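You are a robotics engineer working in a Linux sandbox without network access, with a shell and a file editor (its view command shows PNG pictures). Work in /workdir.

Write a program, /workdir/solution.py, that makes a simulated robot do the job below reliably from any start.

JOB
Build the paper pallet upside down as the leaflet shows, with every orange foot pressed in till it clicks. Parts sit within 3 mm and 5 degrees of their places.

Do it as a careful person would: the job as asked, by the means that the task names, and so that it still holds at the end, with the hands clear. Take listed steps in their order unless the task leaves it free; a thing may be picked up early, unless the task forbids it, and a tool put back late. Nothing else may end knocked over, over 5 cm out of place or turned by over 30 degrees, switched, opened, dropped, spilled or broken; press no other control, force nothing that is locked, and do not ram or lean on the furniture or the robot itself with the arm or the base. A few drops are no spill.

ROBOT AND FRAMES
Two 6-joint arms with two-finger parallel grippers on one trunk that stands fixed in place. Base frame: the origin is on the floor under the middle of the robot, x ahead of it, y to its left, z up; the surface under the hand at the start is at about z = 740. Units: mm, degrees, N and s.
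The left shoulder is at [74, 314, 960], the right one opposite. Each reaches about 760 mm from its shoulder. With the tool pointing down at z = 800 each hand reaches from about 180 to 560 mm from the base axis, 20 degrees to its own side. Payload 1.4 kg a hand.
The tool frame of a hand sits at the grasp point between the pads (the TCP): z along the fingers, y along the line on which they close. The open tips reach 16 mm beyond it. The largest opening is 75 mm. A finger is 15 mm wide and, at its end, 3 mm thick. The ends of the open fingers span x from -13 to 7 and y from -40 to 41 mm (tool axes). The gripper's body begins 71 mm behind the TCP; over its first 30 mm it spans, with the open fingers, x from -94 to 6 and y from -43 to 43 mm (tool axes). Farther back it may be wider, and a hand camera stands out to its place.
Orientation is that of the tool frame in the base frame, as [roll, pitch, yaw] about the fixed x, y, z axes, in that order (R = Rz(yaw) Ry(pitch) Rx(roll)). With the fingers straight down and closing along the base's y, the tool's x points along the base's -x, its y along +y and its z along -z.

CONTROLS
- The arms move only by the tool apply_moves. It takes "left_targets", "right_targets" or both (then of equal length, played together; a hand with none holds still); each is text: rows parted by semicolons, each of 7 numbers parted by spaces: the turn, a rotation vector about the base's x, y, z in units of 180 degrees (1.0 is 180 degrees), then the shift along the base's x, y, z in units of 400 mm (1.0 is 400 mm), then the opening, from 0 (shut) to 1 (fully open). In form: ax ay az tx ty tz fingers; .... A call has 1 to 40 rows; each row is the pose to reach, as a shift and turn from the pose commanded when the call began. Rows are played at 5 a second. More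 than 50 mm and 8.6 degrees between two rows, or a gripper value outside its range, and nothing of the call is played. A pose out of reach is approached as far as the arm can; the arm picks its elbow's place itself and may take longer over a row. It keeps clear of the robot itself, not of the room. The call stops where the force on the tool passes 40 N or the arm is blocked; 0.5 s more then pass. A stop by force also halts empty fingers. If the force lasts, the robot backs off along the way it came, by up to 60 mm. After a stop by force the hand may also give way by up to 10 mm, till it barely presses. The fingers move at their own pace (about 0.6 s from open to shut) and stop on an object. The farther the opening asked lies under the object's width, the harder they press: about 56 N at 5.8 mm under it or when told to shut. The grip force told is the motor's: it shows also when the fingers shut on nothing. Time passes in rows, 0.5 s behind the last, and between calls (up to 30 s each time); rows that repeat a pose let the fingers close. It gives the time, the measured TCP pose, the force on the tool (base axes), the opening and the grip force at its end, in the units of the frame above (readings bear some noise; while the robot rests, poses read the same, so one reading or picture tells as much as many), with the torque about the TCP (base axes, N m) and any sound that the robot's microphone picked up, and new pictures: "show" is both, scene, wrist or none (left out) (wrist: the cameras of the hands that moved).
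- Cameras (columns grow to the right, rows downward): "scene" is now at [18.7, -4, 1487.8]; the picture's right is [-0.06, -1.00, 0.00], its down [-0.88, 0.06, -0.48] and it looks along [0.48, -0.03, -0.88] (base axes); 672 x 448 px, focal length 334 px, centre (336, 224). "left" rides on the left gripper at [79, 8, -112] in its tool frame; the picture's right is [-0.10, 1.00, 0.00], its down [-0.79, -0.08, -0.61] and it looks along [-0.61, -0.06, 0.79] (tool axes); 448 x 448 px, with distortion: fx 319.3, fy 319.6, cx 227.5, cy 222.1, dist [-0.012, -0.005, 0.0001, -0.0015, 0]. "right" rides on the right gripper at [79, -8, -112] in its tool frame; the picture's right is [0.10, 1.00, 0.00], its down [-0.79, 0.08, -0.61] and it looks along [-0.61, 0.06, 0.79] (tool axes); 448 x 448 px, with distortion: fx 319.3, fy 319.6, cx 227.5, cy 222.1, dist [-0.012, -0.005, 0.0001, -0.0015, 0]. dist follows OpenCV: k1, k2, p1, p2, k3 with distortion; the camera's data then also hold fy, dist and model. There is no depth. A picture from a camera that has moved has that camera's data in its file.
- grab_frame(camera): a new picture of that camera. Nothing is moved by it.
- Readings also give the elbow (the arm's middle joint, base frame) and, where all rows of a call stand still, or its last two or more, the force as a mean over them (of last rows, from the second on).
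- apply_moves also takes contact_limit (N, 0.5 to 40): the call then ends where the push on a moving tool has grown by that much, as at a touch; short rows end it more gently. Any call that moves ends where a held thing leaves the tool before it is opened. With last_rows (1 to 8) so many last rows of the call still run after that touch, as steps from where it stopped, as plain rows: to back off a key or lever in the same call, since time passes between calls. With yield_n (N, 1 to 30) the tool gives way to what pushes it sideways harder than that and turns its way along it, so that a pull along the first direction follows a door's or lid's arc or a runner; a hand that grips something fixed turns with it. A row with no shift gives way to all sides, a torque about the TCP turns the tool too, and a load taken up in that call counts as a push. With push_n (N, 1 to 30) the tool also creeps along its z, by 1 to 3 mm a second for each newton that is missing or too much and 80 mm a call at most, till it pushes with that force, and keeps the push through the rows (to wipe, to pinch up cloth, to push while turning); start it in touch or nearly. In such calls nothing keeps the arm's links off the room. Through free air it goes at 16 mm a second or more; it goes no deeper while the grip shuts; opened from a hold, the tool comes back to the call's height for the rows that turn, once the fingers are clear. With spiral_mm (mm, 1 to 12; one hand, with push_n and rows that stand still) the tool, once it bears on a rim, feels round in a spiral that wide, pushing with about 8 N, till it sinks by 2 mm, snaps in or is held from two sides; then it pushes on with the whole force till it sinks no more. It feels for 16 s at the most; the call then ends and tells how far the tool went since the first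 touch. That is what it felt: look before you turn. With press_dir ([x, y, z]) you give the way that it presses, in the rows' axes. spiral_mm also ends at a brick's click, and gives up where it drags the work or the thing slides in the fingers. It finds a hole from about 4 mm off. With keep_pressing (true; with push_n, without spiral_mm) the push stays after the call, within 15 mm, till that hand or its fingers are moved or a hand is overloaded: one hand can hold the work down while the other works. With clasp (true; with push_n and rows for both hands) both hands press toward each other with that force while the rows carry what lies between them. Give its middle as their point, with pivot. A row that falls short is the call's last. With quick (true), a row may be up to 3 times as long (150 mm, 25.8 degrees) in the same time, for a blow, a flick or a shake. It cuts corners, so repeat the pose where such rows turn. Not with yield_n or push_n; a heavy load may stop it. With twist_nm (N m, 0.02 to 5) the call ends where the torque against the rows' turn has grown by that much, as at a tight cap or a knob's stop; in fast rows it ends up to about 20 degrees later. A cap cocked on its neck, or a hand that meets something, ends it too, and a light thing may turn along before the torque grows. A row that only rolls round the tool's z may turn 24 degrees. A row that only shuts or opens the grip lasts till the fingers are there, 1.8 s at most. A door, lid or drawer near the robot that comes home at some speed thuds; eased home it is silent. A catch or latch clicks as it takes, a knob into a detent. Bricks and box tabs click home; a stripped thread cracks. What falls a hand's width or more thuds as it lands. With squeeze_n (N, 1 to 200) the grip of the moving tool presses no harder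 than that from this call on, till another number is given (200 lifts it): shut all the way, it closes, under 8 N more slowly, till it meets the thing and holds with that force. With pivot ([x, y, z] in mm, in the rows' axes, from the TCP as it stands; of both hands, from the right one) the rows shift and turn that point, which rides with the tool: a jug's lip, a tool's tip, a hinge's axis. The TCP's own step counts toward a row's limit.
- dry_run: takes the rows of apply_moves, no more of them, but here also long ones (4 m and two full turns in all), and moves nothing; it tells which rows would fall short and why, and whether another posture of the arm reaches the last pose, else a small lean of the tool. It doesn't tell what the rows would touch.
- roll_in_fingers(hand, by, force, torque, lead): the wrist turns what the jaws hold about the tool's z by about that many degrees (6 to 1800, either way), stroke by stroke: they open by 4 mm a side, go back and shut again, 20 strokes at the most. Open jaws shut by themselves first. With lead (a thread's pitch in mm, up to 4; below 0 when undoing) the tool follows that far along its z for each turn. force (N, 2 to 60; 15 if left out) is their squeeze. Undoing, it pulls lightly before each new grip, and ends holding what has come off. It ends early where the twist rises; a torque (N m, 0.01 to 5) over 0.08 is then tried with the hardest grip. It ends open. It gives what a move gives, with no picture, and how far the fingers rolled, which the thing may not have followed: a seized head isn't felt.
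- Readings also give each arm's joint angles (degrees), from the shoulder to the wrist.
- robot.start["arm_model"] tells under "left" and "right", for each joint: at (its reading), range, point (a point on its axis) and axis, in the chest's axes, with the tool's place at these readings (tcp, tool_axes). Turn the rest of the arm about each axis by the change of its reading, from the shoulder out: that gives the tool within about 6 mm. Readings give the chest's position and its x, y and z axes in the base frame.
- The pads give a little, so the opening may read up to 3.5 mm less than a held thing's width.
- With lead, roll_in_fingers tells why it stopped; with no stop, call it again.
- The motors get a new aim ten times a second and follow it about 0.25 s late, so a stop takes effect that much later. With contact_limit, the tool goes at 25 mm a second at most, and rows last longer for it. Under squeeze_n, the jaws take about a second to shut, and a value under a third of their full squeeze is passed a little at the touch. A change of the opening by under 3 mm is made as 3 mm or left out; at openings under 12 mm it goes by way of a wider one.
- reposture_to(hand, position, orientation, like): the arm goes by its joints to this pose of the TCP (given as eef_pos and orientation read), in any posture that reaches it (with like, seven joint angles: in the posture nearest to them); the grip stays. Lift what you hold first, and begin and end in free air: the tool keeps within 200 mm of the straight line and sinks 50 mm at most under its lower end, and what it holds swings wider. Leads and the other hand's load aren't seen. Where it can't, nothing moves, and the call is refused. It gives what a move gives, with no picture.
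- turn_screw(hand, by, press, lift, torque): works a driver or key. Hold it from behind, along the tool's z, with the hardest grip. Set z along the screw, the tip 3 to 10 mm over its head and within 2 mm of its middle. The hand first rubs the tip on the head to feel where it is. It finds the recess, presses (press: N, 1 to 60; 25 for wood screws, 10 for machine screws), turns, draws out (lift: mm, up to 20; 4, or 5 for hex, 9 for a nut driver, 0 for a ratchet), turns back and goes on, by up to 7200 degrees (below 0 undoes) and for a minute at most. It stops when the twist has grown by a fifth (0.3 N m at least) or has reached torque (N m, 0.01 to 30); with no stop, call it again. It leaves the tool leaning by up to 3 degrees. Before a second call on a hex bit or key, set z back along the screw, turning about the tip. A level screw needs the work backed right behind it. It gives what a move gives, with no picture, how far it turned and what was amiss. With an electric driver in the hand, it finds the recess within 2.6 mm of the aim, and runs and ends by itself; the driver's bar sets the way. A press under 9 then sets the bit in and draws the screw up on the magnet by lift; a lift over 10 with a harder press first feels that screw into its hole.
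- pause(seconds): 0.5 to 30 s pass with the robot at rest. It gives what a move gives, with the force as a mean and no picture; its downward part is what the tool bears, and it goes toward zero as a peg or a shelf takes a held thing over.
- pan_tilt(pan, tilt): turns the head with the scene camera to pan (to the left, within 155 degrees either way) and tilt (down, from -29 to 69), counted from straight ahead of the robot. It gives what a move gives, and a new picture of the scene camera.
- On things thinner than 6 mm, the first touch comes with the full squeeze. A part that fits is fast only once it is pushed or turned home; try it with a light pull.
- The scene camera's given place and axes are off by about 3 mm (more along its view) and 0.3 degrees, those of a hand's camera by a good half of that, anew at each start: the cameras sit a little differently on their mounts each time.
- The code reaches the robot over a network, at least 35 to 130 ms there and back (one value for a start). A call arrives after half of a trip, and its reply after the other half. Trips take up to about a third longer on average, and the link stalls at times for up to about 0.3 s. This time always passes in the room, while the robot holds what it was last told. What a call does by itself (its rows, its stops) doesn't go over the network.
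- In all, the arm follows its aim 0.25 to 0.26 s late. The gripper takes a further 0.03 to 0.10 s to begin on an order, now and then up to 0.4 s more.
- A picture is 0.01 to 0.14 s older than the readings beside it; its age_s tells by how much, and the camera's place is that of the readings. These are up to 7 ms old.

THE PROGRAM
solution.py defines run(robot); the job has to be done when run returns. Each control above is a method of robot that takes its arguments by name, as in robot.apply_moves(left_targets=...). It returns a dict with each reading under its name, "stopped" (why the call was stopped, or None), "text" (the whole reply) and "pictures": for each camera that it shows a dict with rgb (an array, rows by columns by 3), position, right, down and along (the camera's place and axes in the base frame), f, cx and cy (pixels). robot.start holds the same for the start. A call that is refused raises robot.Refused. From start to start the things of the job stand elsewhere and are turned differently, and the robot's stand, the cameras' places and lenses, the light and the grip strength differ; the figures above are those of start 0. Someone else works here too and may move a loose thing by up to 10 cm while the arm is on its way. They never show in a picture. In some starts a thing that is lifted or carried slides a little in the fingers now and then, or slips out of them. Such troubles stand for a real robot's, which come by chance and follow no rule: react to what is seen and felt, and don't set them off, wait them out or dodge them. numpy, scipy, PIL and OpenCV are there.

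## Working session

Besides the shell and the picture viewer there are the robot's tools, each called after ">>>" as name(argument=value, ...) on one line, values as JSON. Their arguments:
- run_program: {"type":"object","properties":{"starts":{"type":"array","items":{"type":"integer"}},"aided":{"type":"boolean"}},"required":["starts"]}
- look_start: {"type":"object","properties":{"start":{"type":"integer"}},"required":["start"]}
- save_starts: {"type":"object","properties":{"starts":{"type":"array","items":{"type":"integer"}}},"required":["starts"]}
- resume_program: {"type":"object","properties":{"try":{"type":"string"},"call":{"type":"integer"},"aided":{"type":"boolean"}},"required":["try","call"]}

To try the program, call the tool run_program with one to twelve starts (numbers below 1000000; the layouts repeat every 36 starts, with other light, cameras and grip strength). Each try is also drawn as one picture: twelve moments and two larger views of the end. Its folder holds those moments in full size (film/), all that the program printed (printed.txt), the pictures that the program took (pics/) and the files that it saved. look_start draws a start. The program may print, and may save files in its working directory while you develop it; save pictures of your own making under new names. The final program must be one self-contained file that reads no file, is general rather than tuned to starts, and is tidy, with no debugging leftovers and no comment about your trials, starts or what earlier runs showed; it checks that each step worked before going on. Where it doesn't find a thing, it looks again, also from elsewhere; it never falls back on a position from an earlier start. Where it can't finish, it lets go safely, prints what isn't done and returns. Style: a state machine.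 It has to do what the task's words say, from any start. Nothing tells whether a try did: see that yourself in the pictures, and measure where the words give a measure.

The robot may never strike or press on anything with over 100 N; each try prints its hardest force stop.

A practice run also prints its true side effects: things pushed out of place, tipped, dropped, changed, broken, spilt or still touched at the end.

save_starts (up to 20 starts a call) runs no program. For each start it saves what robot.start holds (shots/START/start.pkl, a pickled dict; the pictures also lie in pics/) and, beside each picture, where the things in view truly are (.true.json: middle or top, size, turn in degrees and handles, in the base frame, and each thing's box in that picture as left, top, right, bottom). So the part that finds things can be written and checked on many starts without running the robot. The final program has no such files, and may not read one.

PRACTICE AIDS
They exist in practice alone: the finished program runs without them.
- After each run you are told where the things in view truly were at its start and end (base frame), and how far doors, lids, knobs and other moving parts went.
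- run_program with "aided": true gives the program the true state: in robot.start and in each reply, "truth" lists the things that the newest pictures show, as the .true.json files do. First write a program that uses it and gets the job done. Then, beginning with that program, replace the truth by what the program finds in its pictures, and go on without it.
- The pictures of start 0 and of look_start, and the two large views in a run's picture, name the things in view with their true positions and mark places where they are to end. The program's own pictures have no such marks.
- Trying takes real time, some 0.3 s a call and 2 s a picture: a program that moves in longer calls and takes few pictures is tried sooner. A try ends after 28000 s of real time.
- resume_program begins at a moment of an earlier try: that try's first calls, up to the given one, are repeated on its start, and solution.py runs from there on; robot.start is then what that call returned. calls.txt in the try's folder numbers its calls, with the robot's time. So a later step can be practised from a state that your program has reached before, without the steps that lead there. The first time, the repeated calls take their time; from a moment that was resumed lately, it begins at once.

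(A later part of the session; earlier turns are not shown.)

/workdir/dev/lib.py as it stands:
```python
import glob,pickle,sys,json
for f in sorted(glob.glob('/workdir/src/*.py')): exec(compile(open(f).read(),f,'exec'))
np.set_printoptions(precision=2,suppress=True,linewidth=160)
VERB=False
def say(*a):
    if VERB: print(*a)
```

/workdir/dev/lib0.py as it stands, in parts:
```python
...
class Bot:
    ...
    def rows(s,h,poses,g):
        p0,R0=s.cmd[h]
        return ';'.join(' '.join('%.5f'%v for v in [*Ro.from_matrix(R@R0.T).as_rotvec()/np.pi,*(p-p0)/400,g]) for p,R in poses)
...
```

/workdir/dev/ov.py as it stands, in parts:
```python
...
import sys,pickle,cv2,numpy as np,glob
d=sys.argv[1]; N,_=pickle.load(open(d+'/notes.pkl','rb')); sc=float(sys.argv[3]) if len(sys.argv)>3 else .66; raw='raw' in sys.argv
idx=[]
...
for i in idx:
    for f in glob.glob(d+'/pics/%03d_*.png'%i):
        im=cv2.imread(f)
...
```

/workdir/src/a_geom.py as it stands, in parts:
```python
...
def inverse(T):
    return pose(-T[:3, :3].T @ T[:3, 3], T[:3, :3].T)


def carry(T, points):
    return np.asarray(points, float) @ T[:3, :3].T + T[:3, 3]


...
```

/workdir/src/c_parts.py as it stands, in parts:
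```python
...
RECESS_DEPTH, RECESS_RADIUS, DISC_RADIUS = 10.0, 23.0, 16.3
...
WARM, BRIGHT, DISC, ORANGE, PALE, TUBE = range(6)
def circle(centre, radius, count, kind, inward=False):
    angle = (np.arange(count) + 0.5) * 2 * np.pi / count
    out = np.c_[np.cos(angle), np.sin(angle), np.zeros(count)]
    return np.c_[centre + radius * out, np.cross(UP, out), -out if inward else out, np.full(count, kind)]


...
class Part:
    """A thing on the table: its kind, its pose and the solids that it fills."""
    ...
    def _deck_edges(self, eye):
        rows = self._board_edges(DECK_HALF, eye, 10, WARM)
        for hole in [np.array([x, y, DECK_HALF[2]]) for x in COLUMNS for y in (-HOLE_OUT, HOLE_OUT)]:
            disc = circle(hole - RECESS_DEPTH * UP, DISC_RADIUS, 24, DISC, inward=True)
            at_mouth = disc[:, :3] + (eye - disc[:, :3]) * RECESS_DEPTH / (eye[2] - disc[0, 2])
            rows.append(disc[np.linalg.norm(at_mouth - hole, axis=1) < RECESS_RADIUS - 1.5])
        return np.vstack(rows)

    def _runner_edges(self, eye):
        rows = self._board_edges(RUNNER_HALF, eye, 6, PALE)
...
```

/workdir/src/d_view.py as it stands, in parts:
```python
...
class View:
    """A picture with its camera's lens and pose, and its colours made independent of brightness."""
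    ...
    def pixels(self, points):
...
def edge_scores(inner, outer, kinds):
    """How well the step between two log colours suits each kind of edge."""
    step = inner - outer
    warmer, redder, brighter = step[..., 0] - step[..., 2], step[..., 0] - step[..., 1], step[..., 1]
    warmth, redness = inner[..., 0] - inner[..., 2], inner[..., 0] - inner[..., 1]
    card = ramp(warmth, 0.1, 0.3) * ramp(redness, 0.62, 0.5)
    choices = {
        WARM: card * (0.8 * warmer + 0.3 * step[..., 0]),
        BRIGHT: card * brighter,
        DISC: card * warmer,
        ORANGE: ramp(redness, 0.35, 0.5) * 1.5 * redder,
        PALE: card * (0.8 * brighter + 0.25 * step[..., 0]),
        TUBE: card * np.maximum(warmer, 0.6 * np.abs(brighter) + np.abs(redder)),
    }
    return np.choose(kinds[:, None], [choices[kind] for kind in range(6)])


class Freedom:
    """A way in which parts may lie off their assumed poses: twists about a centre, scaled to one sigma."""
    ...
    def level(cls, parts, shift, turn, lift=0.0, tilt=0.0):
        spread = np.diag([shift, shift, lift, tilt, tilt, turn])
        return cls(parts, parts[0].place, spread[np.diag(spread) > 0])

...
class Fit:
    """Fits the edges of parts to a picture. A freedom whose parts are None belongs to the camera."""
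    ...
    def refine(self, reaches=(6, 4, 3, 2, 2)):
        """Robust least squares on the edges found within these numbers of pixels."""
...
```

```bash
cd /workdir; cut -c1-200 runs/015_start6/log.txt | head -190
```

```text
0 == prepare
3 == survey
4 deck 0.0017183356788734727 1.0
4 found foot [252.7 367.2 761. ] [-0.1 -1.   0.1] 0.94
4 found foot [407.7 317.1 761. ] [-1.   0.3  0.1] 0.95
4 found foot [368.  211.5 761. ] [ 1.  -0.2  0.1] 0.95
4 found foot [601.1 264.2 761. ] [-0.3 -0.9  0.1] 0.95
4 found foot [504.9 311.6 761. ] [-0.5  0.8  0.1] 0.94
4 found foot [635.  393.3 761. ] [-0.   1.   0.1] 0.92
4 found runner [ 384.4 -552.9  748. ] [0. 0. 1.] 0.94
4 found runner [ 449.9 -417.2  748. ] [0. 0. 1.] 0.91
4 found runner [ 412.6 -295.5  748. ] [0. 0. 1.] 0.95
4 found core [337. 518. 770.] [0. 0. 1.] 0.83
4 found core [327.8 408.4 770. ] [0. 0. 1.] 0.81
4 found core [271.9 249.8 770. ] [0. 0. 1.] 0.83
4 found core [441.2 454.7 770. ] [0. 0. 1.] 0.82
4 found core [537.9 438.5 770. ] [0. 0. 1.] 0.84
4 found core [591.3  51.  770. ] [0. 0. 1.] 0.75
4    world [395.0, -41.0, 750.0] -88.0 [-2.   3.9] missing [0, 0, 0] bad []
4 == calibrate
6    look d179/179 [-4.6  8.3 -2.3  0.5 -1.3  0.1]
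8    look d102/108 r51/52 [ 1.7 -0.1  0.2  0.  -0.2 -0.3]
10    look d78/78 r33/34 [ 0.6 -3.   0.1 -0.  -0.2 -0. ]
13    look d170/172 f47/47 [-3.9 -2.5 -2.3  0.1 -2.3  1. ]
15    look d104/107 f38/40 [ 0.8 -1.4 -0.9 -0.1 -0.2  0.1]
17    look d74/75 f26/30 c42/42 [ 1.4  3.6 -0.1  0.1 -0.1  0.2]
18 == plan
18 PLAN core left [271.9 249.8 770. ] -> [275.4 117.4 780. ] slot a16 l0 s0 k0 0.1
18 == take
20    look d20/20 f37/37 f49/50 c94/96 [-0.8  0.3  2.4  0.   0.1 -0.1]
20    found [-0.2  0.1  0.   0.   0.  -0. ] gap 8.1
22    look d15/15 f8/9 f15/16 f13/14 c91/96 [-0.5  0.1  0.4  0.1  0.2 -0. ]
23    approach [-0.1 -0.3  0.1]
24    gripped 41.6
26    held [np.float64(0.92)] [52] [-0.3  0.1  0.7 -0.1 -0.1 -0. ] 41.6
26    look d5/5 f5/7 f30/32 f32/33 [ 1.1 -0.3  0.5 -0.1 -0.2 -0. ]
26 == seat
28    held [np.float64(0.89)] [53] [ 0.4 -1.3 -0.2  0.1 -0.   0. ] 41.6
28    look d35/35 f26/27 f27/28 [ 1.6  0.6 -0.6  0.1  0.1  0.2]
30    held [np.float64(0.87)] [53] [-0.1 -0.1 -0.2 -0.1 -0.1  0. ] 41.6
30    look d15/18 f7/7 f21/21 [-0.2 -0.2 -0.4 -0.   0.   0. ]
30    peck 0 miss [ 1.2  0.6 -0.1  0.3 -0.   0.1] error [ 1.3  0.8 -0.1  0.2 -0.1  0.1] [15.9 15.9] [ 0.3 -0.1  1.8]
30       truth [279.0, 114.0, 797.0] tilt 0 mine-truth [-0.4 -0.1 -1.1] my tilt 0.3
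32    held [np.float64(0.72)] [54] [-1.  -0.1  1.   0.2 -1.   0. ] 41.6
32    look d16/16 f2/2 f20/21 [ 0.6 -0.   0.9 -0.  -0.1 -0. ]
32    peck 1 miss [ 1.3  1.1  1.3  0.9 -1.  -0.1] error [ 1.3  1.1  2.1  0.7 -0.3 -0. ] [-1.7 -1.7] [0.  0.8 4.8]
32       truth [277.0, 114.0, 780.0] tilt 0 mine-truth [ 1.2  0.1 -1.7] my tilt 1.4
34 == check
35    look d31/31 f37/37 f17/17 f72/76 c64/76 [ 1.2  0.1  0.4 -0.1 -0.1  0.1]
35    inspect [76] [65.] [ 0.3  0.2 -0.7  0.  -0.1 -0. ]
35       truth [277.0, 114.0, 780.0] tilt 0 mine-truth [ 0.  -0.7 -0.7] my tilt 0.1
35 == survey
37 deck 0.0684746634392468 1.0
37    world [395.0, -41.0, 750.0] -88.0 [-2.   3.9] missing [0, 0, 0] bad []
37 == plan
37 PLAN core left [327.8 408.4 770. ] -> [283.1 -42.4 780. ] slot a16 l-8 s0 k0 0.1
37 == take
39    look f11/13 f65/70 f36/38 c97/97 c93/97 c93/93 c79/84 [-1.3 -2.2  0.1 -0.5 -0.1 -0. ]
39    found [ 0.1  0.5  0.   0.   0.  -0. ] gap 8.0
41    look f15/16 f60/65 f23/23 c60/61 c92/97 c61/63 c11/11 [-0.1 -0.3  0.  -0.1  0.1 -0. ]
42    approach [ 1.6 -0.2 -1.1]
43    gripped 41.3
45    held [np.float64(0.86)] [58] [-0.4 -0.9  0.6 -0.2 -0.2  0. ] 41.3
45    look f5/5 f65/68 f54/54 c96/97 c35/35 c19/19 [ 0.   0.1  0.5  0.  -0.1 -0. ]
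45 == seat
47    held [np.float64(0.86)] [56] [-0.2  1.5 -0.1 -0.1  0.1 -0. ] 41.3
47    look d47/47 [ 0.3  0.3 -0.2  0.1 -0.1  0. ]
49    held [np.float64(0.8)] [56] [ 0.3 -0.2  0.5  0.  -0.  -0. ] 41.3
49    look d24/24 [ 1.9  0.7  0.2 -0.  -0.1  0.2]
49    peck 0 miss [ 1.4 -0.4  0.6 -0.1 -0.3  0.4] error [-0.4 -1.   0.9 -0.  -0.2  0.2] [16.6 16.6] [1.2 0.2 1.4]
49       truth [286.0, -45.0, 798.0] tilt 0 mine-truth [ 0.4 -1.6 -1.4] my tilt 0.3
51    held [np.float64(0.67), np.float64(0.67)] [55] [-0.2 -0.2 -0.7  0.1  0.1 -0. ] 41.3
51    look d14/14 [-0.4  0.  -0.   0.   0.   0.1]
51    peck 1 miss [-0.9  1.7 11.3  0.3  0.1  0.2] error [-1.1  1.  11.4  0.2 -0.2  0.3] [8.3 8.3] [1.  0.  7.8]
51       truth [284.0, -43.0, 790.0] tilt 1 mine-truth [ 0.3 -1.8 -1.7] my tilt 0.3
53    held [np.float64(0.7), np.float64(0.61)] [57] [-1.4  0.2  1.3  0.2 -0.7 -0. ] 41.3
53    look d14/14 [ 0.1  0.   0.  -0.  -0.   0.1]
53    peck 2 miss [ 1.6 -1.7  0.7 -0.5 -0.1 -0.1] error [-0.2  0.2  2.7  0.1 -0.   0.1] [-2.3 -2.3] [0.1 1.9 4.3]
53       truth [285.0, -45.0, 780.0] tilt 1 mine-truth [ 1.7 -2.7 -2.3] my tilt 0.5
55 == check
56    look d50/51 c44/75 [-0.5 -0.3  0.2  0.   0.  -0. ]
56    inspect [73] [40.] [-1.7  1.6 -5.1  5.6  4.6 -0. ]
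56    inspect [73] [39.] [-1.8  1.8 -4.8  5.8  4.8  0. ]
56 TROUBLE a core is not where it was let go
56 == recover
57 == survey
59 deck 0.10759167816374315 0.9453781512605042
59    world [395.0, -41.0, 750.0] -88.0 [-2.   3.9] missing [1, 0, 0] bad []
59 == plan
59 PLAN core left [337.7 519.  770. ] -> [283.1 -42.4 780. ] slot a16 l-8 s0 k0 0.1
59 == take
61    look c95/98 c80/80 c82/85 [-0.2 -0.7 -0.9 -0.3  0.1  0. ]
61    found [-0.4 -0.3  0.   0.   0.   0. ] gap 8.0
63    look c91/98 c55/56 c20/24 [ 0.  -0.1  0.3 -0.1  0.   0. ]
64    approach [-0.8 -1.5 -1.2]
65    gripped 42.1
67    held [np.float64(0.83)] [60] [ 0.1 -0.9  1.1  0.  -0.1  0. ] 42.1
67    look c78/80 c56/58 [ 0.1 -0.2  0.4  0.  -0.  -0. ]
67 == seat
69    held [np.float64(0.81)] [57] [-1.3  1.4 -0.1 -0.  -1.  -0. ] 42.1
69    look d35/51 [-0.8 -0.5  0.2  0.  -0.1 -0.2]
71    held [np.float64(0.75)] [56] [ 0.2  0.  -5.2 -0.6  1.3  0.1] 42.1
71    look d36/54 [ 1.4 -0.6  0.9 -0.2 -0.2  0.3]
71    peck 0 miss [-3.  -4.3 40.3 -0.1 -0.2  1. ] error [-4.1 -4.9 34.3 -1.4 -0.2  0.7] [56.3 56.3] [-1.5  0.5 17.8]
71       truth [281.0, -47.0, 839.0] tilt 0 mine-truth [ 1.1 -3.5 -2.7] my tilt 0.2
73    held [np.float64(0.29), np.float64(0.33)] [39] [ 0. -0.  0.  0.  0.  0.] 41.0
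73    look d32/61 [ 1.9 -2.7  6.4 -0.5 -0.4  0.1]
73    peck 1 miss [ 12.9 -17.7  37.6  -3.1  -2.3  -0.2] error [  9.  -22.8  72.1  -4.5  -2.5   0.5] [34.6 34.4] [-2.9  3.4 29.6]
73       truth [294.0, -55.0, 839.0] tilt 5 mine-truth [  2.8  -7.4 -24.5] my tilt 3.9
75    held [np.float64(0.25), np.float64(0.47)] [51] [  9.6   0.3 -13.9  -1.6 -20.3  -0.4] 41.0
75    look d32/61 [ 2.3 -3.2  6.5 -0.5 -0.7  0.1]
75    peck 2 miss [ 11.6 -14.4  50.4 -21.3 -15.7   0.3] error [ 15.6 -32.2  70.5  -6.5  -3.6   0.1] [47.4 41.1] [-2.1  5.3 30.8]
75       truth [293.0, -52.0, 839.0] tilt 2 mine-truth [ -4.2   1.1 -14.7] my tilt 26.5
77    held [np.float64(0.42), np.float64(0.52)] [82] [15.8  0.9  2.9 -0.8  1.   0.5] 40.8
77    look d14/14 [ 5.4  0.8 -1.2 -0.  -0.2  0.5]
77    peck 3 miss [ 3.6 12.6 -2.9 -3.  -4.7 -0.4] error [ 23.3 -28.9  30.8  -5.6  -4.9   0.9] [-5.9 -6.2] [ 2.  -4.4 16.7]
77       truth [278.0, -32.0, 780.0] tilt 1 mine-truth [ 2.2 10.9 -6.1] my tilt 5.6
79 == check
80    look d15/17 [ 4.3  1.1  0.6 -0.1 -0.4  0.6]
80    inspect [60] [34.] [ -0.7  -0.  -14.2  -7.2  10.4  -0.3]
80    inspect [81] [78.] [-1.8  5.4 -1.6  0.4 -0.6  0. ]
80       truth [281.0, -28.0, 780.0] tilt 0 mine-truth [-0.6 17.3 -1.6] my tilt 0.7
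80 TROUBLE a core does not sit in its place
80 == recover
81 == survey
83 deck 18.427691613844814 0.9730941704035875
83 lost core [282.4 -22.8 778.4] False [74] [34.]
83    world [391.0, -25.0, 750.0] -88.0 [-2.2  3.6] missing [2, 0, 0] bad []
83 == plan
83 PLAN core left [441.6 455.2 770. ] -> [278.8 -24.8 780. ] slot a16 l-8 s0 k0 0.1
83 == take
85    look f15/15 f43/44 f52/55 f11/11 c94/97 c56/57 [-0.  -0.7 -0.5 -0.1  0.1 -0. ]
85    found [-0.4  0.2  0.   0.   0.   0. ] gap 8.0
87    look f14/18 f26/28 c90/96 c40/41 [-0.4  0.1  0.1 -0.   0.1  0. ]
88    approach [ 0.6  0.  -0.1]
89    gripped 42.4
91    held [np.float64(0.9)] [59] [-0.6 -1.   1.2  0.  -0.   0. ] 42.4
91    look f8/8 f33/35 f37/38 f24/24 c9/10 [ 0.3  0.5 -0.1  0.  -0.1  0.1]
91 == seat
93    held [np.float64(0.79)] [58] [-0.3  1.9 -0.6 -0.2 -0.4  0. ] 42.4
93    look d43/57 [-1.3 -1.6  0.5 -0.1 -0.1 -0.3]
95    held [np.float64(0.7), np.float64(0.72)] [54] [ 0.9 -0.2 -4.5 -0.3  2.8  0.1] 42.4
95    look d43/55 [ 1.5 -0.3  0.4 -0.1 -0.1  0.3]
95    peck 0 miss [-2.6  0.5 40.8  1.5  1.2  0.2] error [-2.7 -1.6 36.1 -0.9  0.1  0. ] [56.8 56.8] [-1.8  1.8 19.7]
95       truth [279.0, -25.0, 839.0] tilt 2 mine-truth [ 0.1 -4.7 -2.2] my tilt 1.9
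97    held [np.float64(0.19), np.float64(0.4)] [53] [ 0. -0.  0. -0. -0. -0.] 41.0
97    look d36/57 [ 2.1 -0.9  5.3 -0.2 -0.5  0.2]
97    peck 1 miss [ 9.4 -7.9 35.2 -1.5 -1.3  0.3] error [ 6.8 -9.9 71.5 -2.5 -1.3  0.3] [32.2 32.2] [-3.   7.5 34.3]
97       truth [288.0, -29.0, 838.0] tilt 1 mine-truth [  1.7  -7.6 -25.8] my tilt 2.0
99    held [np.float64(0.2), np.float64(0.42)] [50] [ 0. -0.  0. -0.  0.  0.] 41.0
99    look d38/62 [ 2.5 -1.5  7.4 -0.5 -0.6  0.1]
99    peck 2 miss [11.6 -7.7 35.6 -2.8 -2.9  0.3] error [ 15.1 -14.7  71.7  -3.7  -2.8   0.3] [32.6 32.4] [-2.6  6.7 35.2]
99       truth [288.0, -29.0, 838.0] tilt 0 mine-truth [  3.1  -6.7 -25.5] my tilt 4.0
101    held [np.float64(0.19), np.float64(0.52)] [58] [  9.    0.4 -16.3   3.6 -27.8   1.3] 41.0
101    look d31/66 [ 3.1 -5.4  4.9 -0.5 -0.5 -0. ]
101    peck 3 miss [ 11.4 -12.2  50.4 -28.1 -16.7  -1.7] error [ 22.3 -21.4  68.5  -4.3  -3.6   0.4] [47.4 37.9] [-1.   7.2 33.8]
101       truth [288.0, -30.0, 838.0] tilt 0 mine-truth [ -3.6   2.4 -15.4] my tilt 32.7
102    CALL apply_moves {} {'stopped': 'stopped in row 21 (left hand): the arm was blocked (hand on something outside); the commanded pose is now the measured one', 'stops so far': 1, 'stopped in row 
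102 TROUBLE the left arm stopped: stopped in row 21 (left hand): the arm was blocked (hand on something outside); the commanded pose is now the measured one
102 == recover
103    CALL apply_moves {} {'stops so far': 1}
104    CALL apply_moves {} {'stops so far': 1}
105    held [np.float64(0.51), np.float64(0.34)] [41] [-0.3 -1.  -2.7 -0.2  1.4 -0. ] 41.0
105    look f0/2 f23/24 f24/25 c7/8 [-0.2  1.1  0.3  0.1 -0.1  0.1]
106    CALL apply_moves {} {'stops so far': 1}
107    held [np.float64(0.49), np.float64(0.65)] [69] [-3.7 -0.4 12.6 -1.1 -6.5 -0.5] 41.0
107    look  [ 0.  0.  0. -0.  0.  0.]
107    down [11.2  2.4 -0.9  4.5 -9.6  0. ] -4.4
108    CALL apply_moves {} {'stops so far': 1}
109    CALL apply_moves {} {'stops so far': 1}
109 == survey
110    CALL apply_moves {} {'stops so far': 1}
111 deck 1.7582337148703289 0.9117647058823529
111    world [389.0, -24.0, 750.0] -88.0 [-1.9  4.4] missing [2, 0, 0] bad []
111 == plan
111 PLAN core left [555.5 434.1 770. ] -> [277.2 -23.  780. ] slot a16 l-16 s0 k0 0.3
111 == take
112    CALL apply_moves {} {'stops so far': 1}
113    look f42/48 f17/19 f65/69 c95/96 [ 0.4 -2.4 -0.7 -0.1  0.2 -0.2]
113    found [ 0.5  1.6  0.   0.   0.  -0. ] gap 8.0
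114    CALL apply_moves {} {'stops so far': 1}
115    look f15/17 f10/11 f34/39 c87/98 [-0.6  1.   0.6  0.   0.1  0.1]
116    CALL apply_moves {} {'stops so far': 1}
116    approach [ 1.3 -1.5  1.1]
117    CALL apply_moves {'squeeze_n': 25.0} {'stops so far': 1}
117    gripped 41.9
118    CALL apply_moves {} {'stops so far': 1}
119    held [np.float64(0.84)] [61] [-0.4 -0.9  1.  -0.   0.6  0. ] 41.9
119    look f18/19 f38/38 [ 0.   0.2  0.4 -0.  -0.   0. ]
119 == seat
```

```bash
cd /workdir; python dev/ov.py runs/015_start6 35,51,56,69 2.0; python - <<'E'
import cv2
im=cv2.imread('/workdir/dev/a.png'); print(im.shape)
E
```

```text
(1184, 1776, 3)Traceback (most recent call last):
  File "/workdir/dev/ov.py", line 20, in <module>
    n=min(len(ims),int(1800/ims[0].shape[1]))
                            ~~~^^^
IndexError: list index out of range
```

View /workdir/dev/a.png

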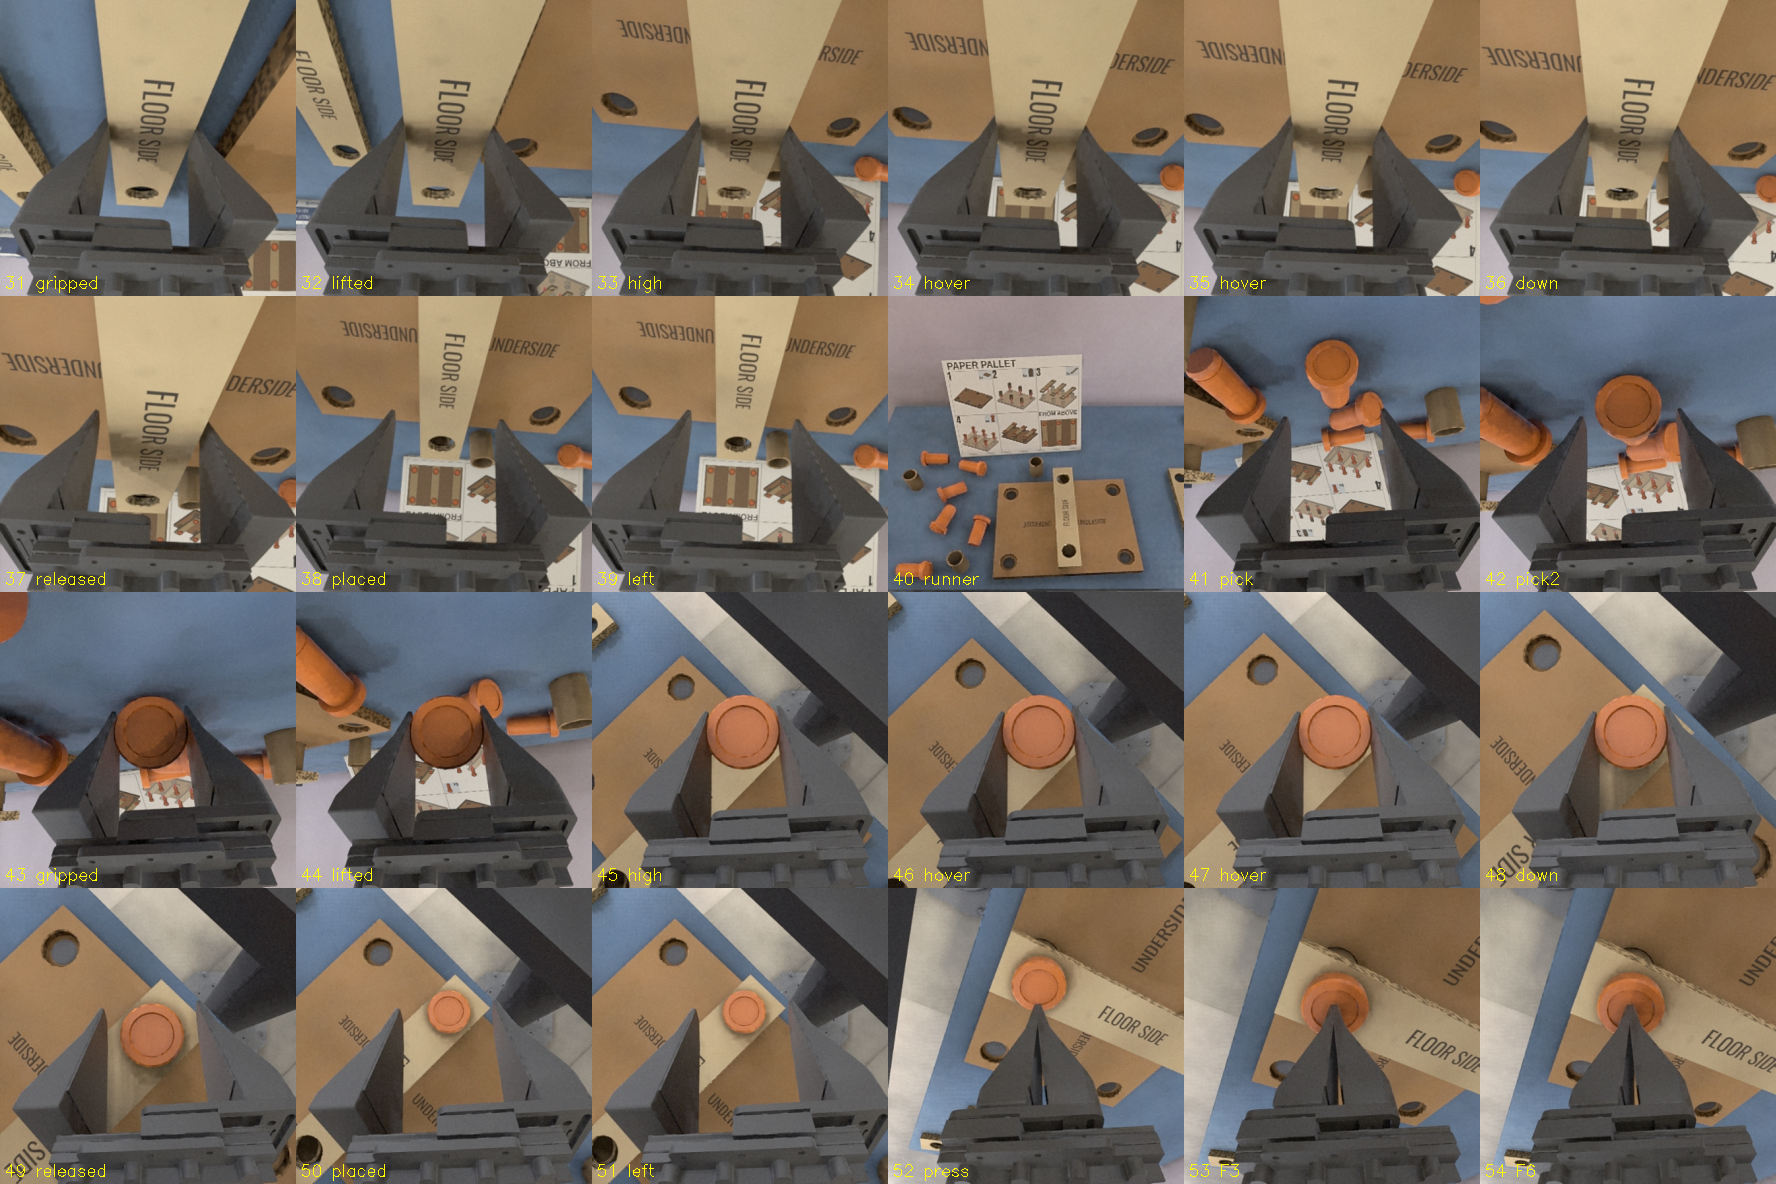

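```bash
cd /workdir; ls runs/015_start6/pics | grep png | tr '\n' ' ' | cut -c1-900; ls runs/015_start6/pics | grep -c png; ls runs/015_start6; head -40 runs/015_start6/calls.txt | tail -8
```

```text
000_left.png 000_right.png 000_scene.png 003_scene.png 004_scene.png 007_right.png 009_right.png 012_right.png 016_left.png 018_left.png 021_left.png 026_left.png 028_left.png 033_left.png 036_left.png 038_left.png 041_left.png 044_left.png 047_scene.png 049_left.png 052_left.png 057_left.png 059_left.png 062_left.png 064_left.png 067_left.png 070_left.png 074_scene.png 076_left.png 078_left.png 083_left.png 086_left.png 088_left.png 090_left.png 093_left.png 095_left.png 099_left.png 103_scene.png 105_left.png 107_left.png 112_left.png 114_left.png 117_left.png 119_left.png 121_left.png 124_left.png 129_left.png 131_left.png 136_scene.png 138_left.png 140_left.png 145_left.png 147_left.png 149_left.png 153_left.png 155_left.png 159_scene.png 161_left.png 163_left.png 168_left.png 170_left.png 172_left.png 174_left.png 177_left.png 180_scene.png 182_left.png 184_left.png 188_left.png 191
139
calls.txt
film
film.png
log.txt
notes.pkl
pics
printed.txt
solution.py
33 72.0 s apply_moves
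34 74.3 s apply_moves
35 74.4 s grab_frame
36 78.9 s apply_moves
37 78.9 s grab_frame
38 82.5 s apply_moves
39 82.5 s grab_frame
40 84.4 s apply_moves
```

```bash
cd /workdir; python - <<'E'
s=open('dev/ov.py').read()
s=s.replace("N,_=pickle","N,C=pickle").replace("ims=[]\n","""ims=[]
files=sorted([f for f in glob.glob(d+'/pics/*.png') if '/000_' not in f],key=lambda f:int(f.split('/')[-1].split('_')[0]))
FILES=dict(zip([k+1 for k,c in enumerate(C) if c[0] in('grab_frame','pan_tilt')],files))
""").replace("glob.glob(d+'/pics/%03d_*.png'%i)","[FILES[i]] if i in FILES else []")
open('dev/ov.py','w').write(s)
E
python dev/ov.py runs/015_start6 35,51,56,69 2.0
```

```text
(no output)
```

View /workdir/dev/a.png

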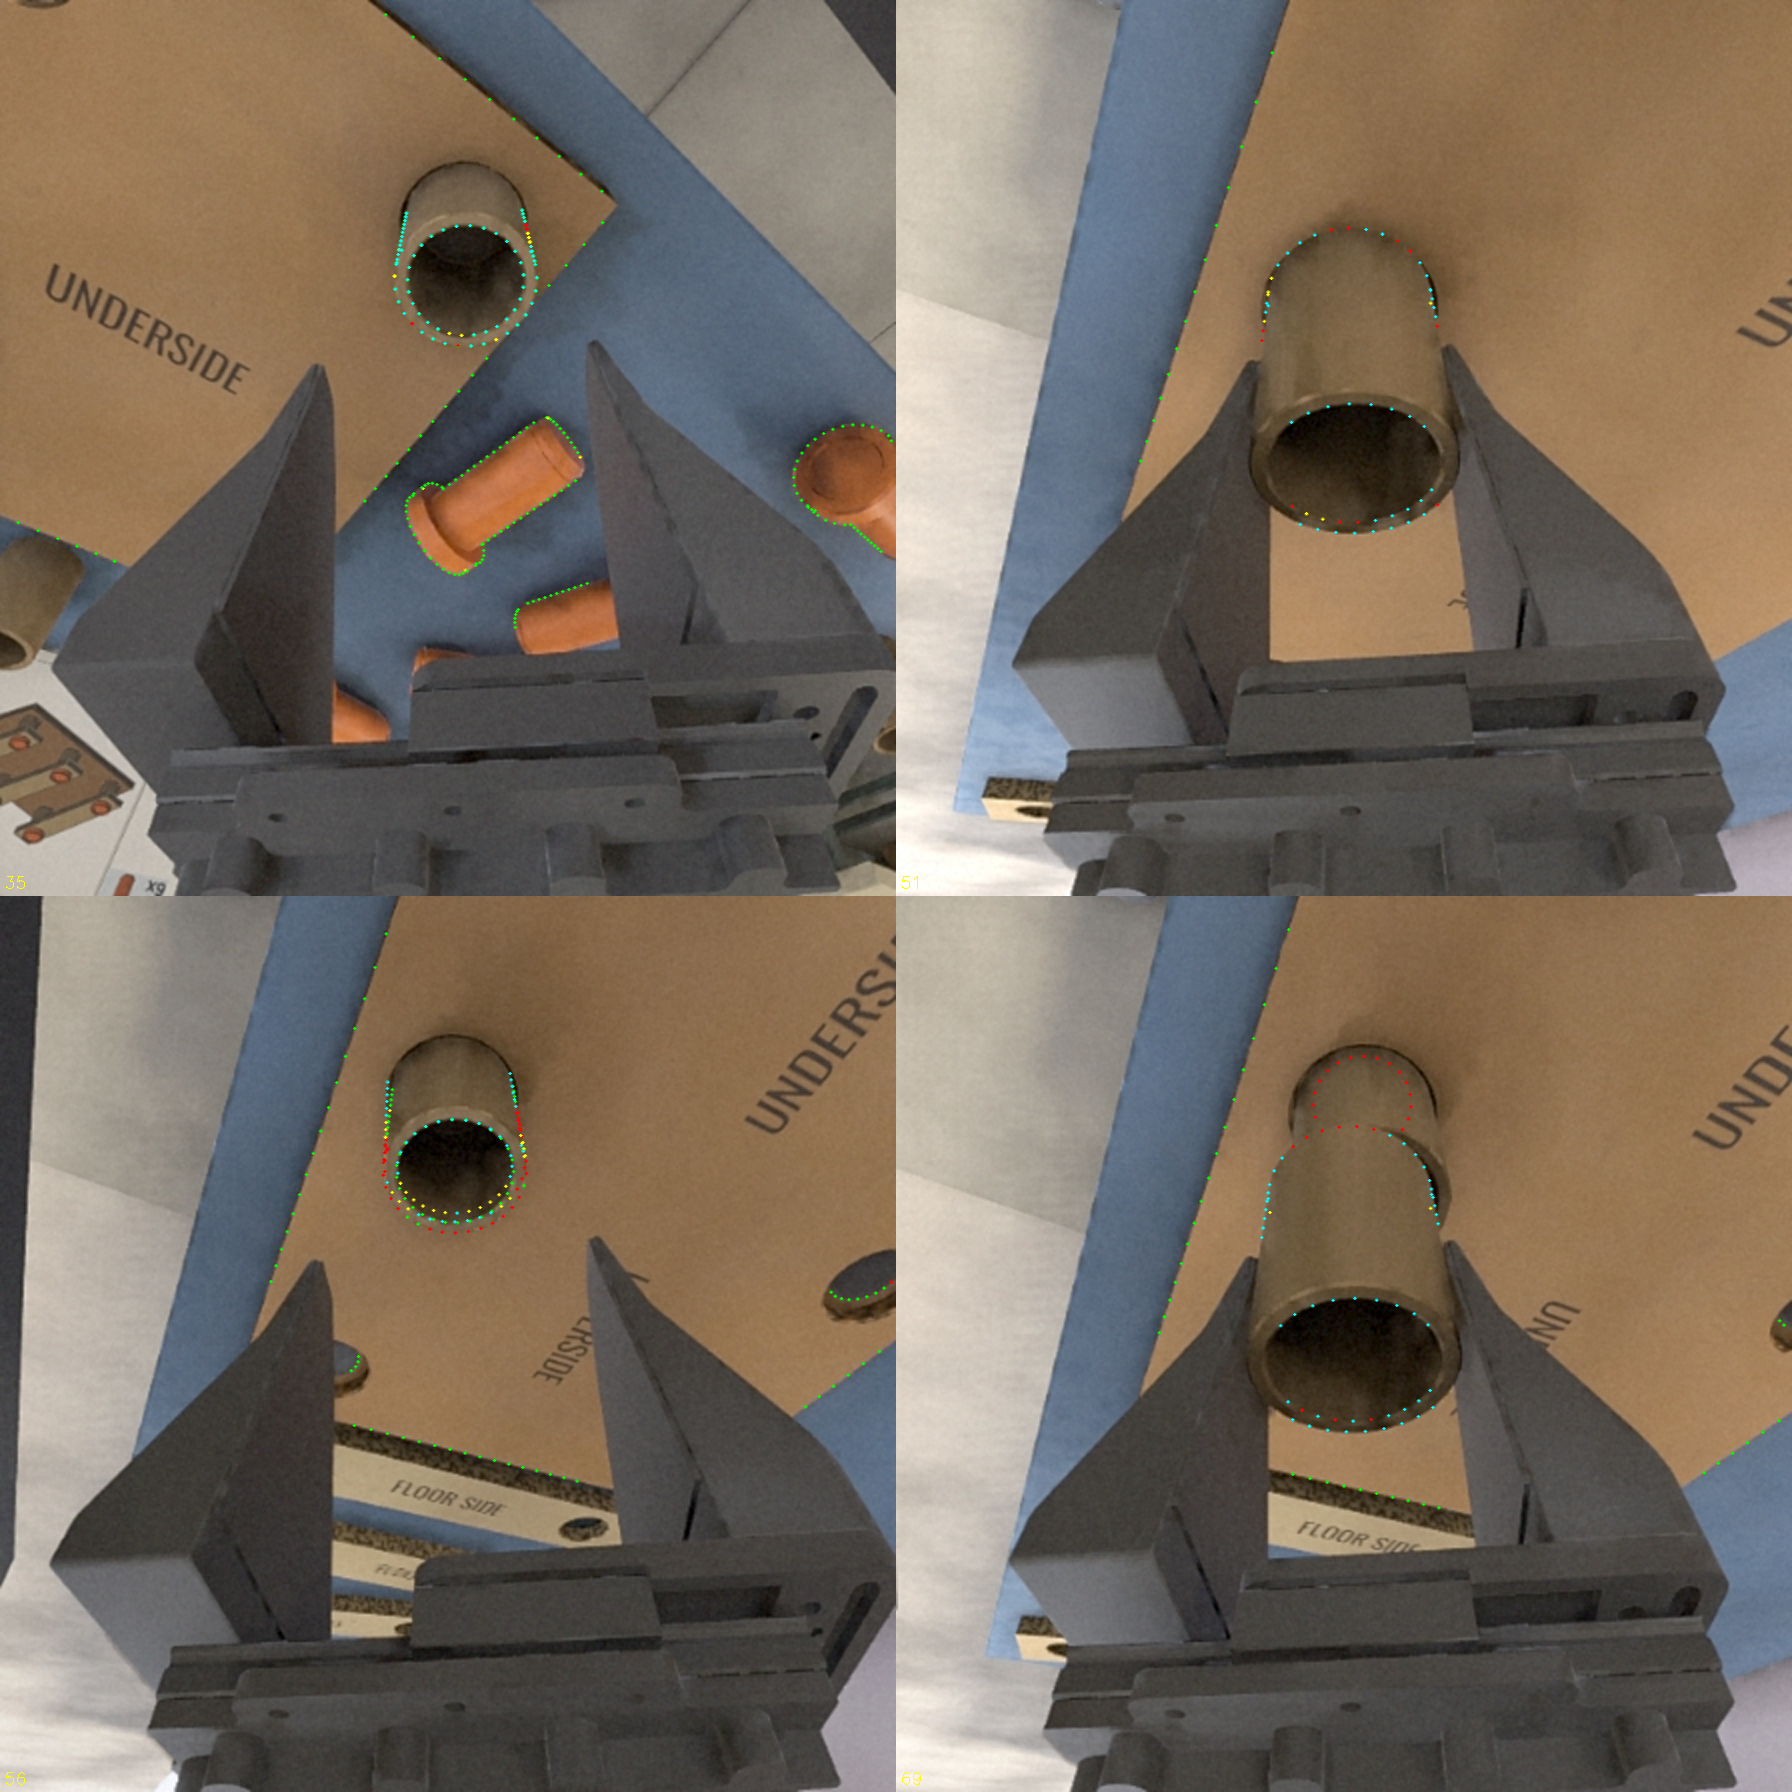

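```bash
cd /workdir; cat > dev/rv.py <<'E'
exec(open('/workdir/dev/lib.py').read())
def note(*a): pass
class Run:
    def __init__(s,d):
        s.d=d; s.N,s.C=pickle.load(open(d+'/notes.pkl','rb'))
        files=sorted([f for f in glob.glob(d+'/pics/*.png') if '/000_' not in f],key=lambda f:int(f.split('/')[-1].split('_')[0]))
        s.F=dict(zip([k+1 for k,c in enumerate(s.C) if c[0] in('grab_frame','pan_tilt')],files))
    def pic(s,n):
        p=json.load(open(s.F[n][:-3]+'json')); p['rgb']=cv2.imread(s.F[n])[:,:,::-1]; return p
    def get(s,note):
        v=View(s.pic(note['n'])); v.camera=note['camera'].copy(); v.free=np.unpackbits(note['free'])[:v.free.size].reshape(v.free.shape).copy()
        return v,[Part(k,a.copy()) for k,a in note['parts']]
    def note(s,n,tag): return [x for x in s.N if x['n']==n and x['tag']==tag][-1]
def draw(v,fit,sc=2.0):
    im=np.clip(255*(v.rgb[:,:,::-1]/255)**.75,0,255).astype(np.uint8); im=cv2.resize(im,None,fx=sc,fy=sc,interpolation=cv2.INTER_CUBIC).copy()
    if hasattr(fit,'debug'):
        for p,fo,o in zip(v.pixels(fit.debug[0]),fit.debug[4],fit.debug[5]):
            cv2.circle(im,tuple(np.round(((p+.5)*sc-.5)*8).astype(int).tolist()),8,(0,0,255) if not fo else (0,255,255) if abs(o)>1 else (0,255,0),-1,cv2.LINE_AA,3)
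    return im
def sheet(ims,n=None):
    n=n or min(len(ims),int(1800/ims[0].shape[1])); ims=list(ims)
    while len(ims)%n: ims.append(ims[0]*0)
    cv2.imwrite('/workdir/dev/a.png',np.vstack([np.hstack(ims[i:i+n]) for i in range(0,len(ims),n)]))
E
cat > dev/t4.py <<'E'
exec(open('/workdir/dev/rv.py').read())
R=Run('runs/015_start6'); ims=[]
for n in (56,49,47,28):
    v,P=R.get(R.note(n,'look'))
    a=[np.clip(v.rgb[:,:,::-1]*1.3,0,255),np.dstack([np.clip((v.redness-.15)*700,0,255)]*3),np.dstack([np.clip((v.warmth-.3)*350,0,255)]*3)]
    ims+= [cv2.resize(x[20:300,100:380].astype(np.uint8),None,fx=1.6,fy=1.6,interpolation=cv2.INTER_NEAREST) for x in a]
sheet([ims[i+3*j] for i in range(3) for j in range(4)],4)
E
python dev/t4.py
```

```text
(no output)
```

View /workdir/dev/a.png

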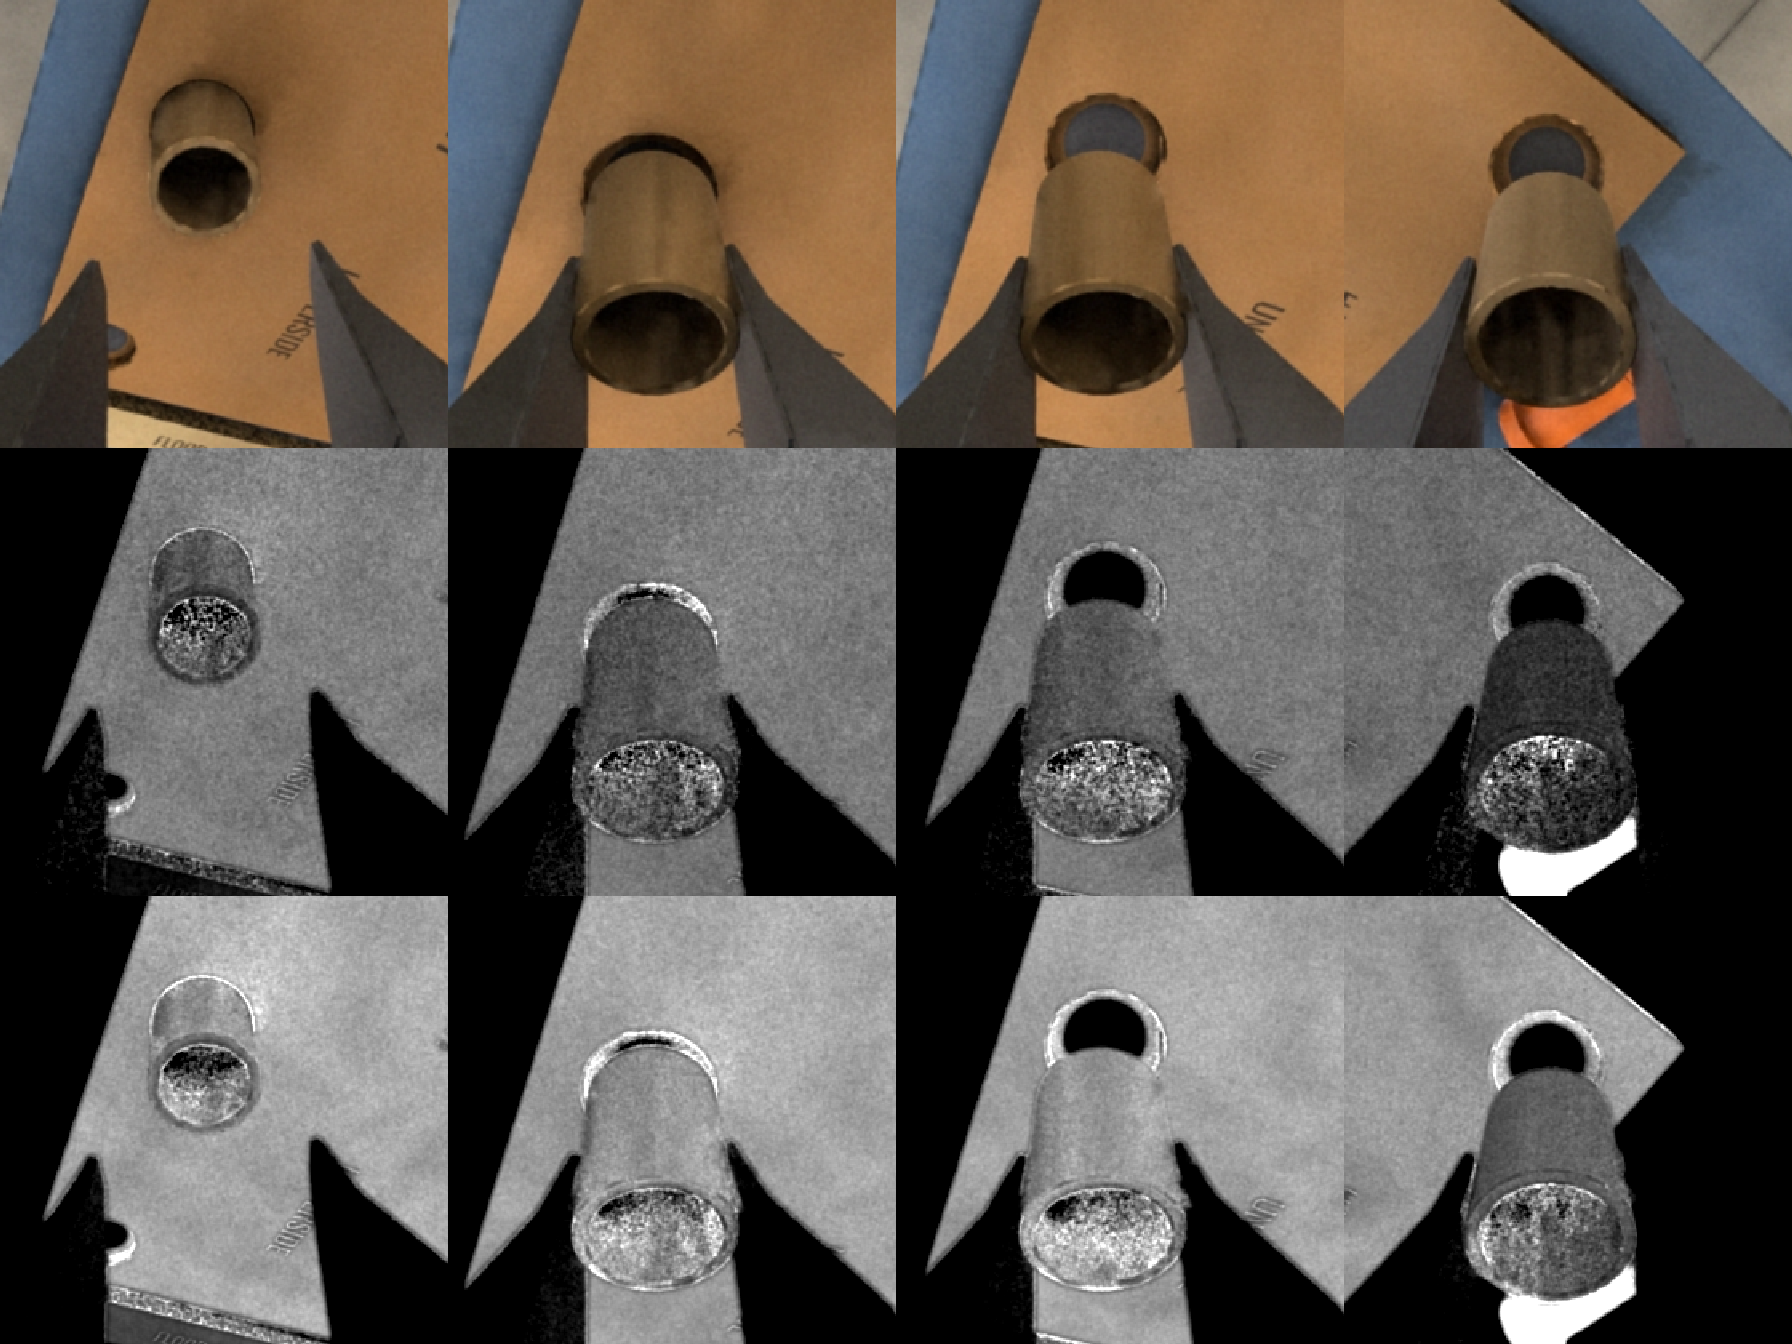

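```bash
cd /workdir; python - <<'E'
p='src/c_parts.py'; s=open(p).read()
s=s.replace('''            rows.append(disc[np.linalg.norm(at_mouth - hole, axis=1) < RECESS_RADIUS - 1.5])
''','''            rows.append(disc[np.linalg.norm(at_mouth - hole, axis=1) < RECESS_RADIUS - 1.5])
            if np.linalg.norm(eye - hole) < 260:
                rows.append(circle(hole, RECESS_RADIUS, 24, BRIGHT, inward=True))
''')
open(p,'w').write(s)
p='src/d_view.py'; s=open(p).read()
s=s.replace("TUBE: card * np.maximum(warmer, 0.6 * np.abs(brighter) + np.abs(redder)),","TUBE: card * np.maximum(warmer, 0.6 * np.abs(brighter) + np.maximum(redder, -2.2 * redder)),")
open(p,'w').write(s)
E
cat > dev/t4.py <<'E'
exec(open('/workdir/dev/rv.py').read())
R=Run('runs/015_start6'); ims=[]
for n in (28,30,47,49,51,35,56,53):
    v,P=R.get(R.note(n,'look')); c=v.camera.copy()
    cam=Freedom(None,v.eye+130*v.camera[:3,2],np.diag([1.5,1.5,1,.15,.15,.2]))
    f=Fit(v,P,[cam]+[Freedom.level([p],1.5,1) for p in P[1:]]).refine((4,3,2,2))
    pts,nr,kinds,own,found,off=f.debug
    loc=carry(inverse(P[0].at),pts); m=(own==0)&(kinds==BRIGHT)&(np.abs(loc[:,1])<140)&(np.abs(loc[:,0])<190)
    print(n,f.shown,f.matched,'mouth',m.sum(),found[m].sum(),off[m&found].mean(),off[m&found].std(),cam.twists@f.amounts[:6])
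    ims.append(draw(v,f)[40:540,200:650])
sheet(ims,4)
E
python dev/t4.py 2>&1 | grep -v Warn
```

```text
  print(n,f.shown,f.matched,'mouth',m.sum(),found[m].sum(),off[m&found].mean(),off[m&found].std(),cam.twists@f.amounts[:6])
  ret = ret.dtype.type(ret / rcount)
  ret = _var(a, axis=axis, dtype=dtype, out=out, ddof=ddof,
  arrmean = um.true_divide(arrmean, div, out=arrmean,
  ret = ret.dtype.type(ret / rcount)
28 [50 27  0 28] [48. 25.  0. 27.] mouth 15 15 0.026311213984446795 0.6497291772339873 [ 0.03  0.06 -0.09  0.    0.    0.01]
30 [30  7  0 21] [24.  7.  0. 21.] mouth 11 11 -0.27917184072499507 0.7650865031848675 [ 0.05  0.97 -0.6  -0.01  0.   -0.04]
47 [61  0  0] [54.  0.  0.] mouth 14 14 -0.4844730106066476 0.910435624047216 [-0.04 -0.31 -0.06  0.04 -0.03  0.01]
49 [38  0  0  0] [34.  0.  0.  0.] mouth 12 12 -0.40337065280251916 0.46658936689508657 [ 0.03 -0.66 -0.22 -0.   -0.02  0.01]
51 [14  0  0  0] [14.  0.  0.  0.] mouth 0 0 nan nan [-0.   -0.   -0.   -0.    0.    0.01]
35 [31 37 17 76 76] [31. 37. 17. 73. 68.] mouth 0 0 nan nan [ 0.09  0.03  0.03 -0.01  0.03  0.  ]
56 [56  0 75  0] [56.  0. 62.  0.] mouth 6 6 -0.4808569599020547 0.17602952383504955 [ 0.11 -1.    0.15  0.12  0.04  0.08]
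53 [16  0  0  0] [15.  0.  0.  0.] mouth 2 2 -0.7999515816908691 0.15809302452082347 [-0.02  1.05 -0.11  0.01 -0.   -0.  ]
```

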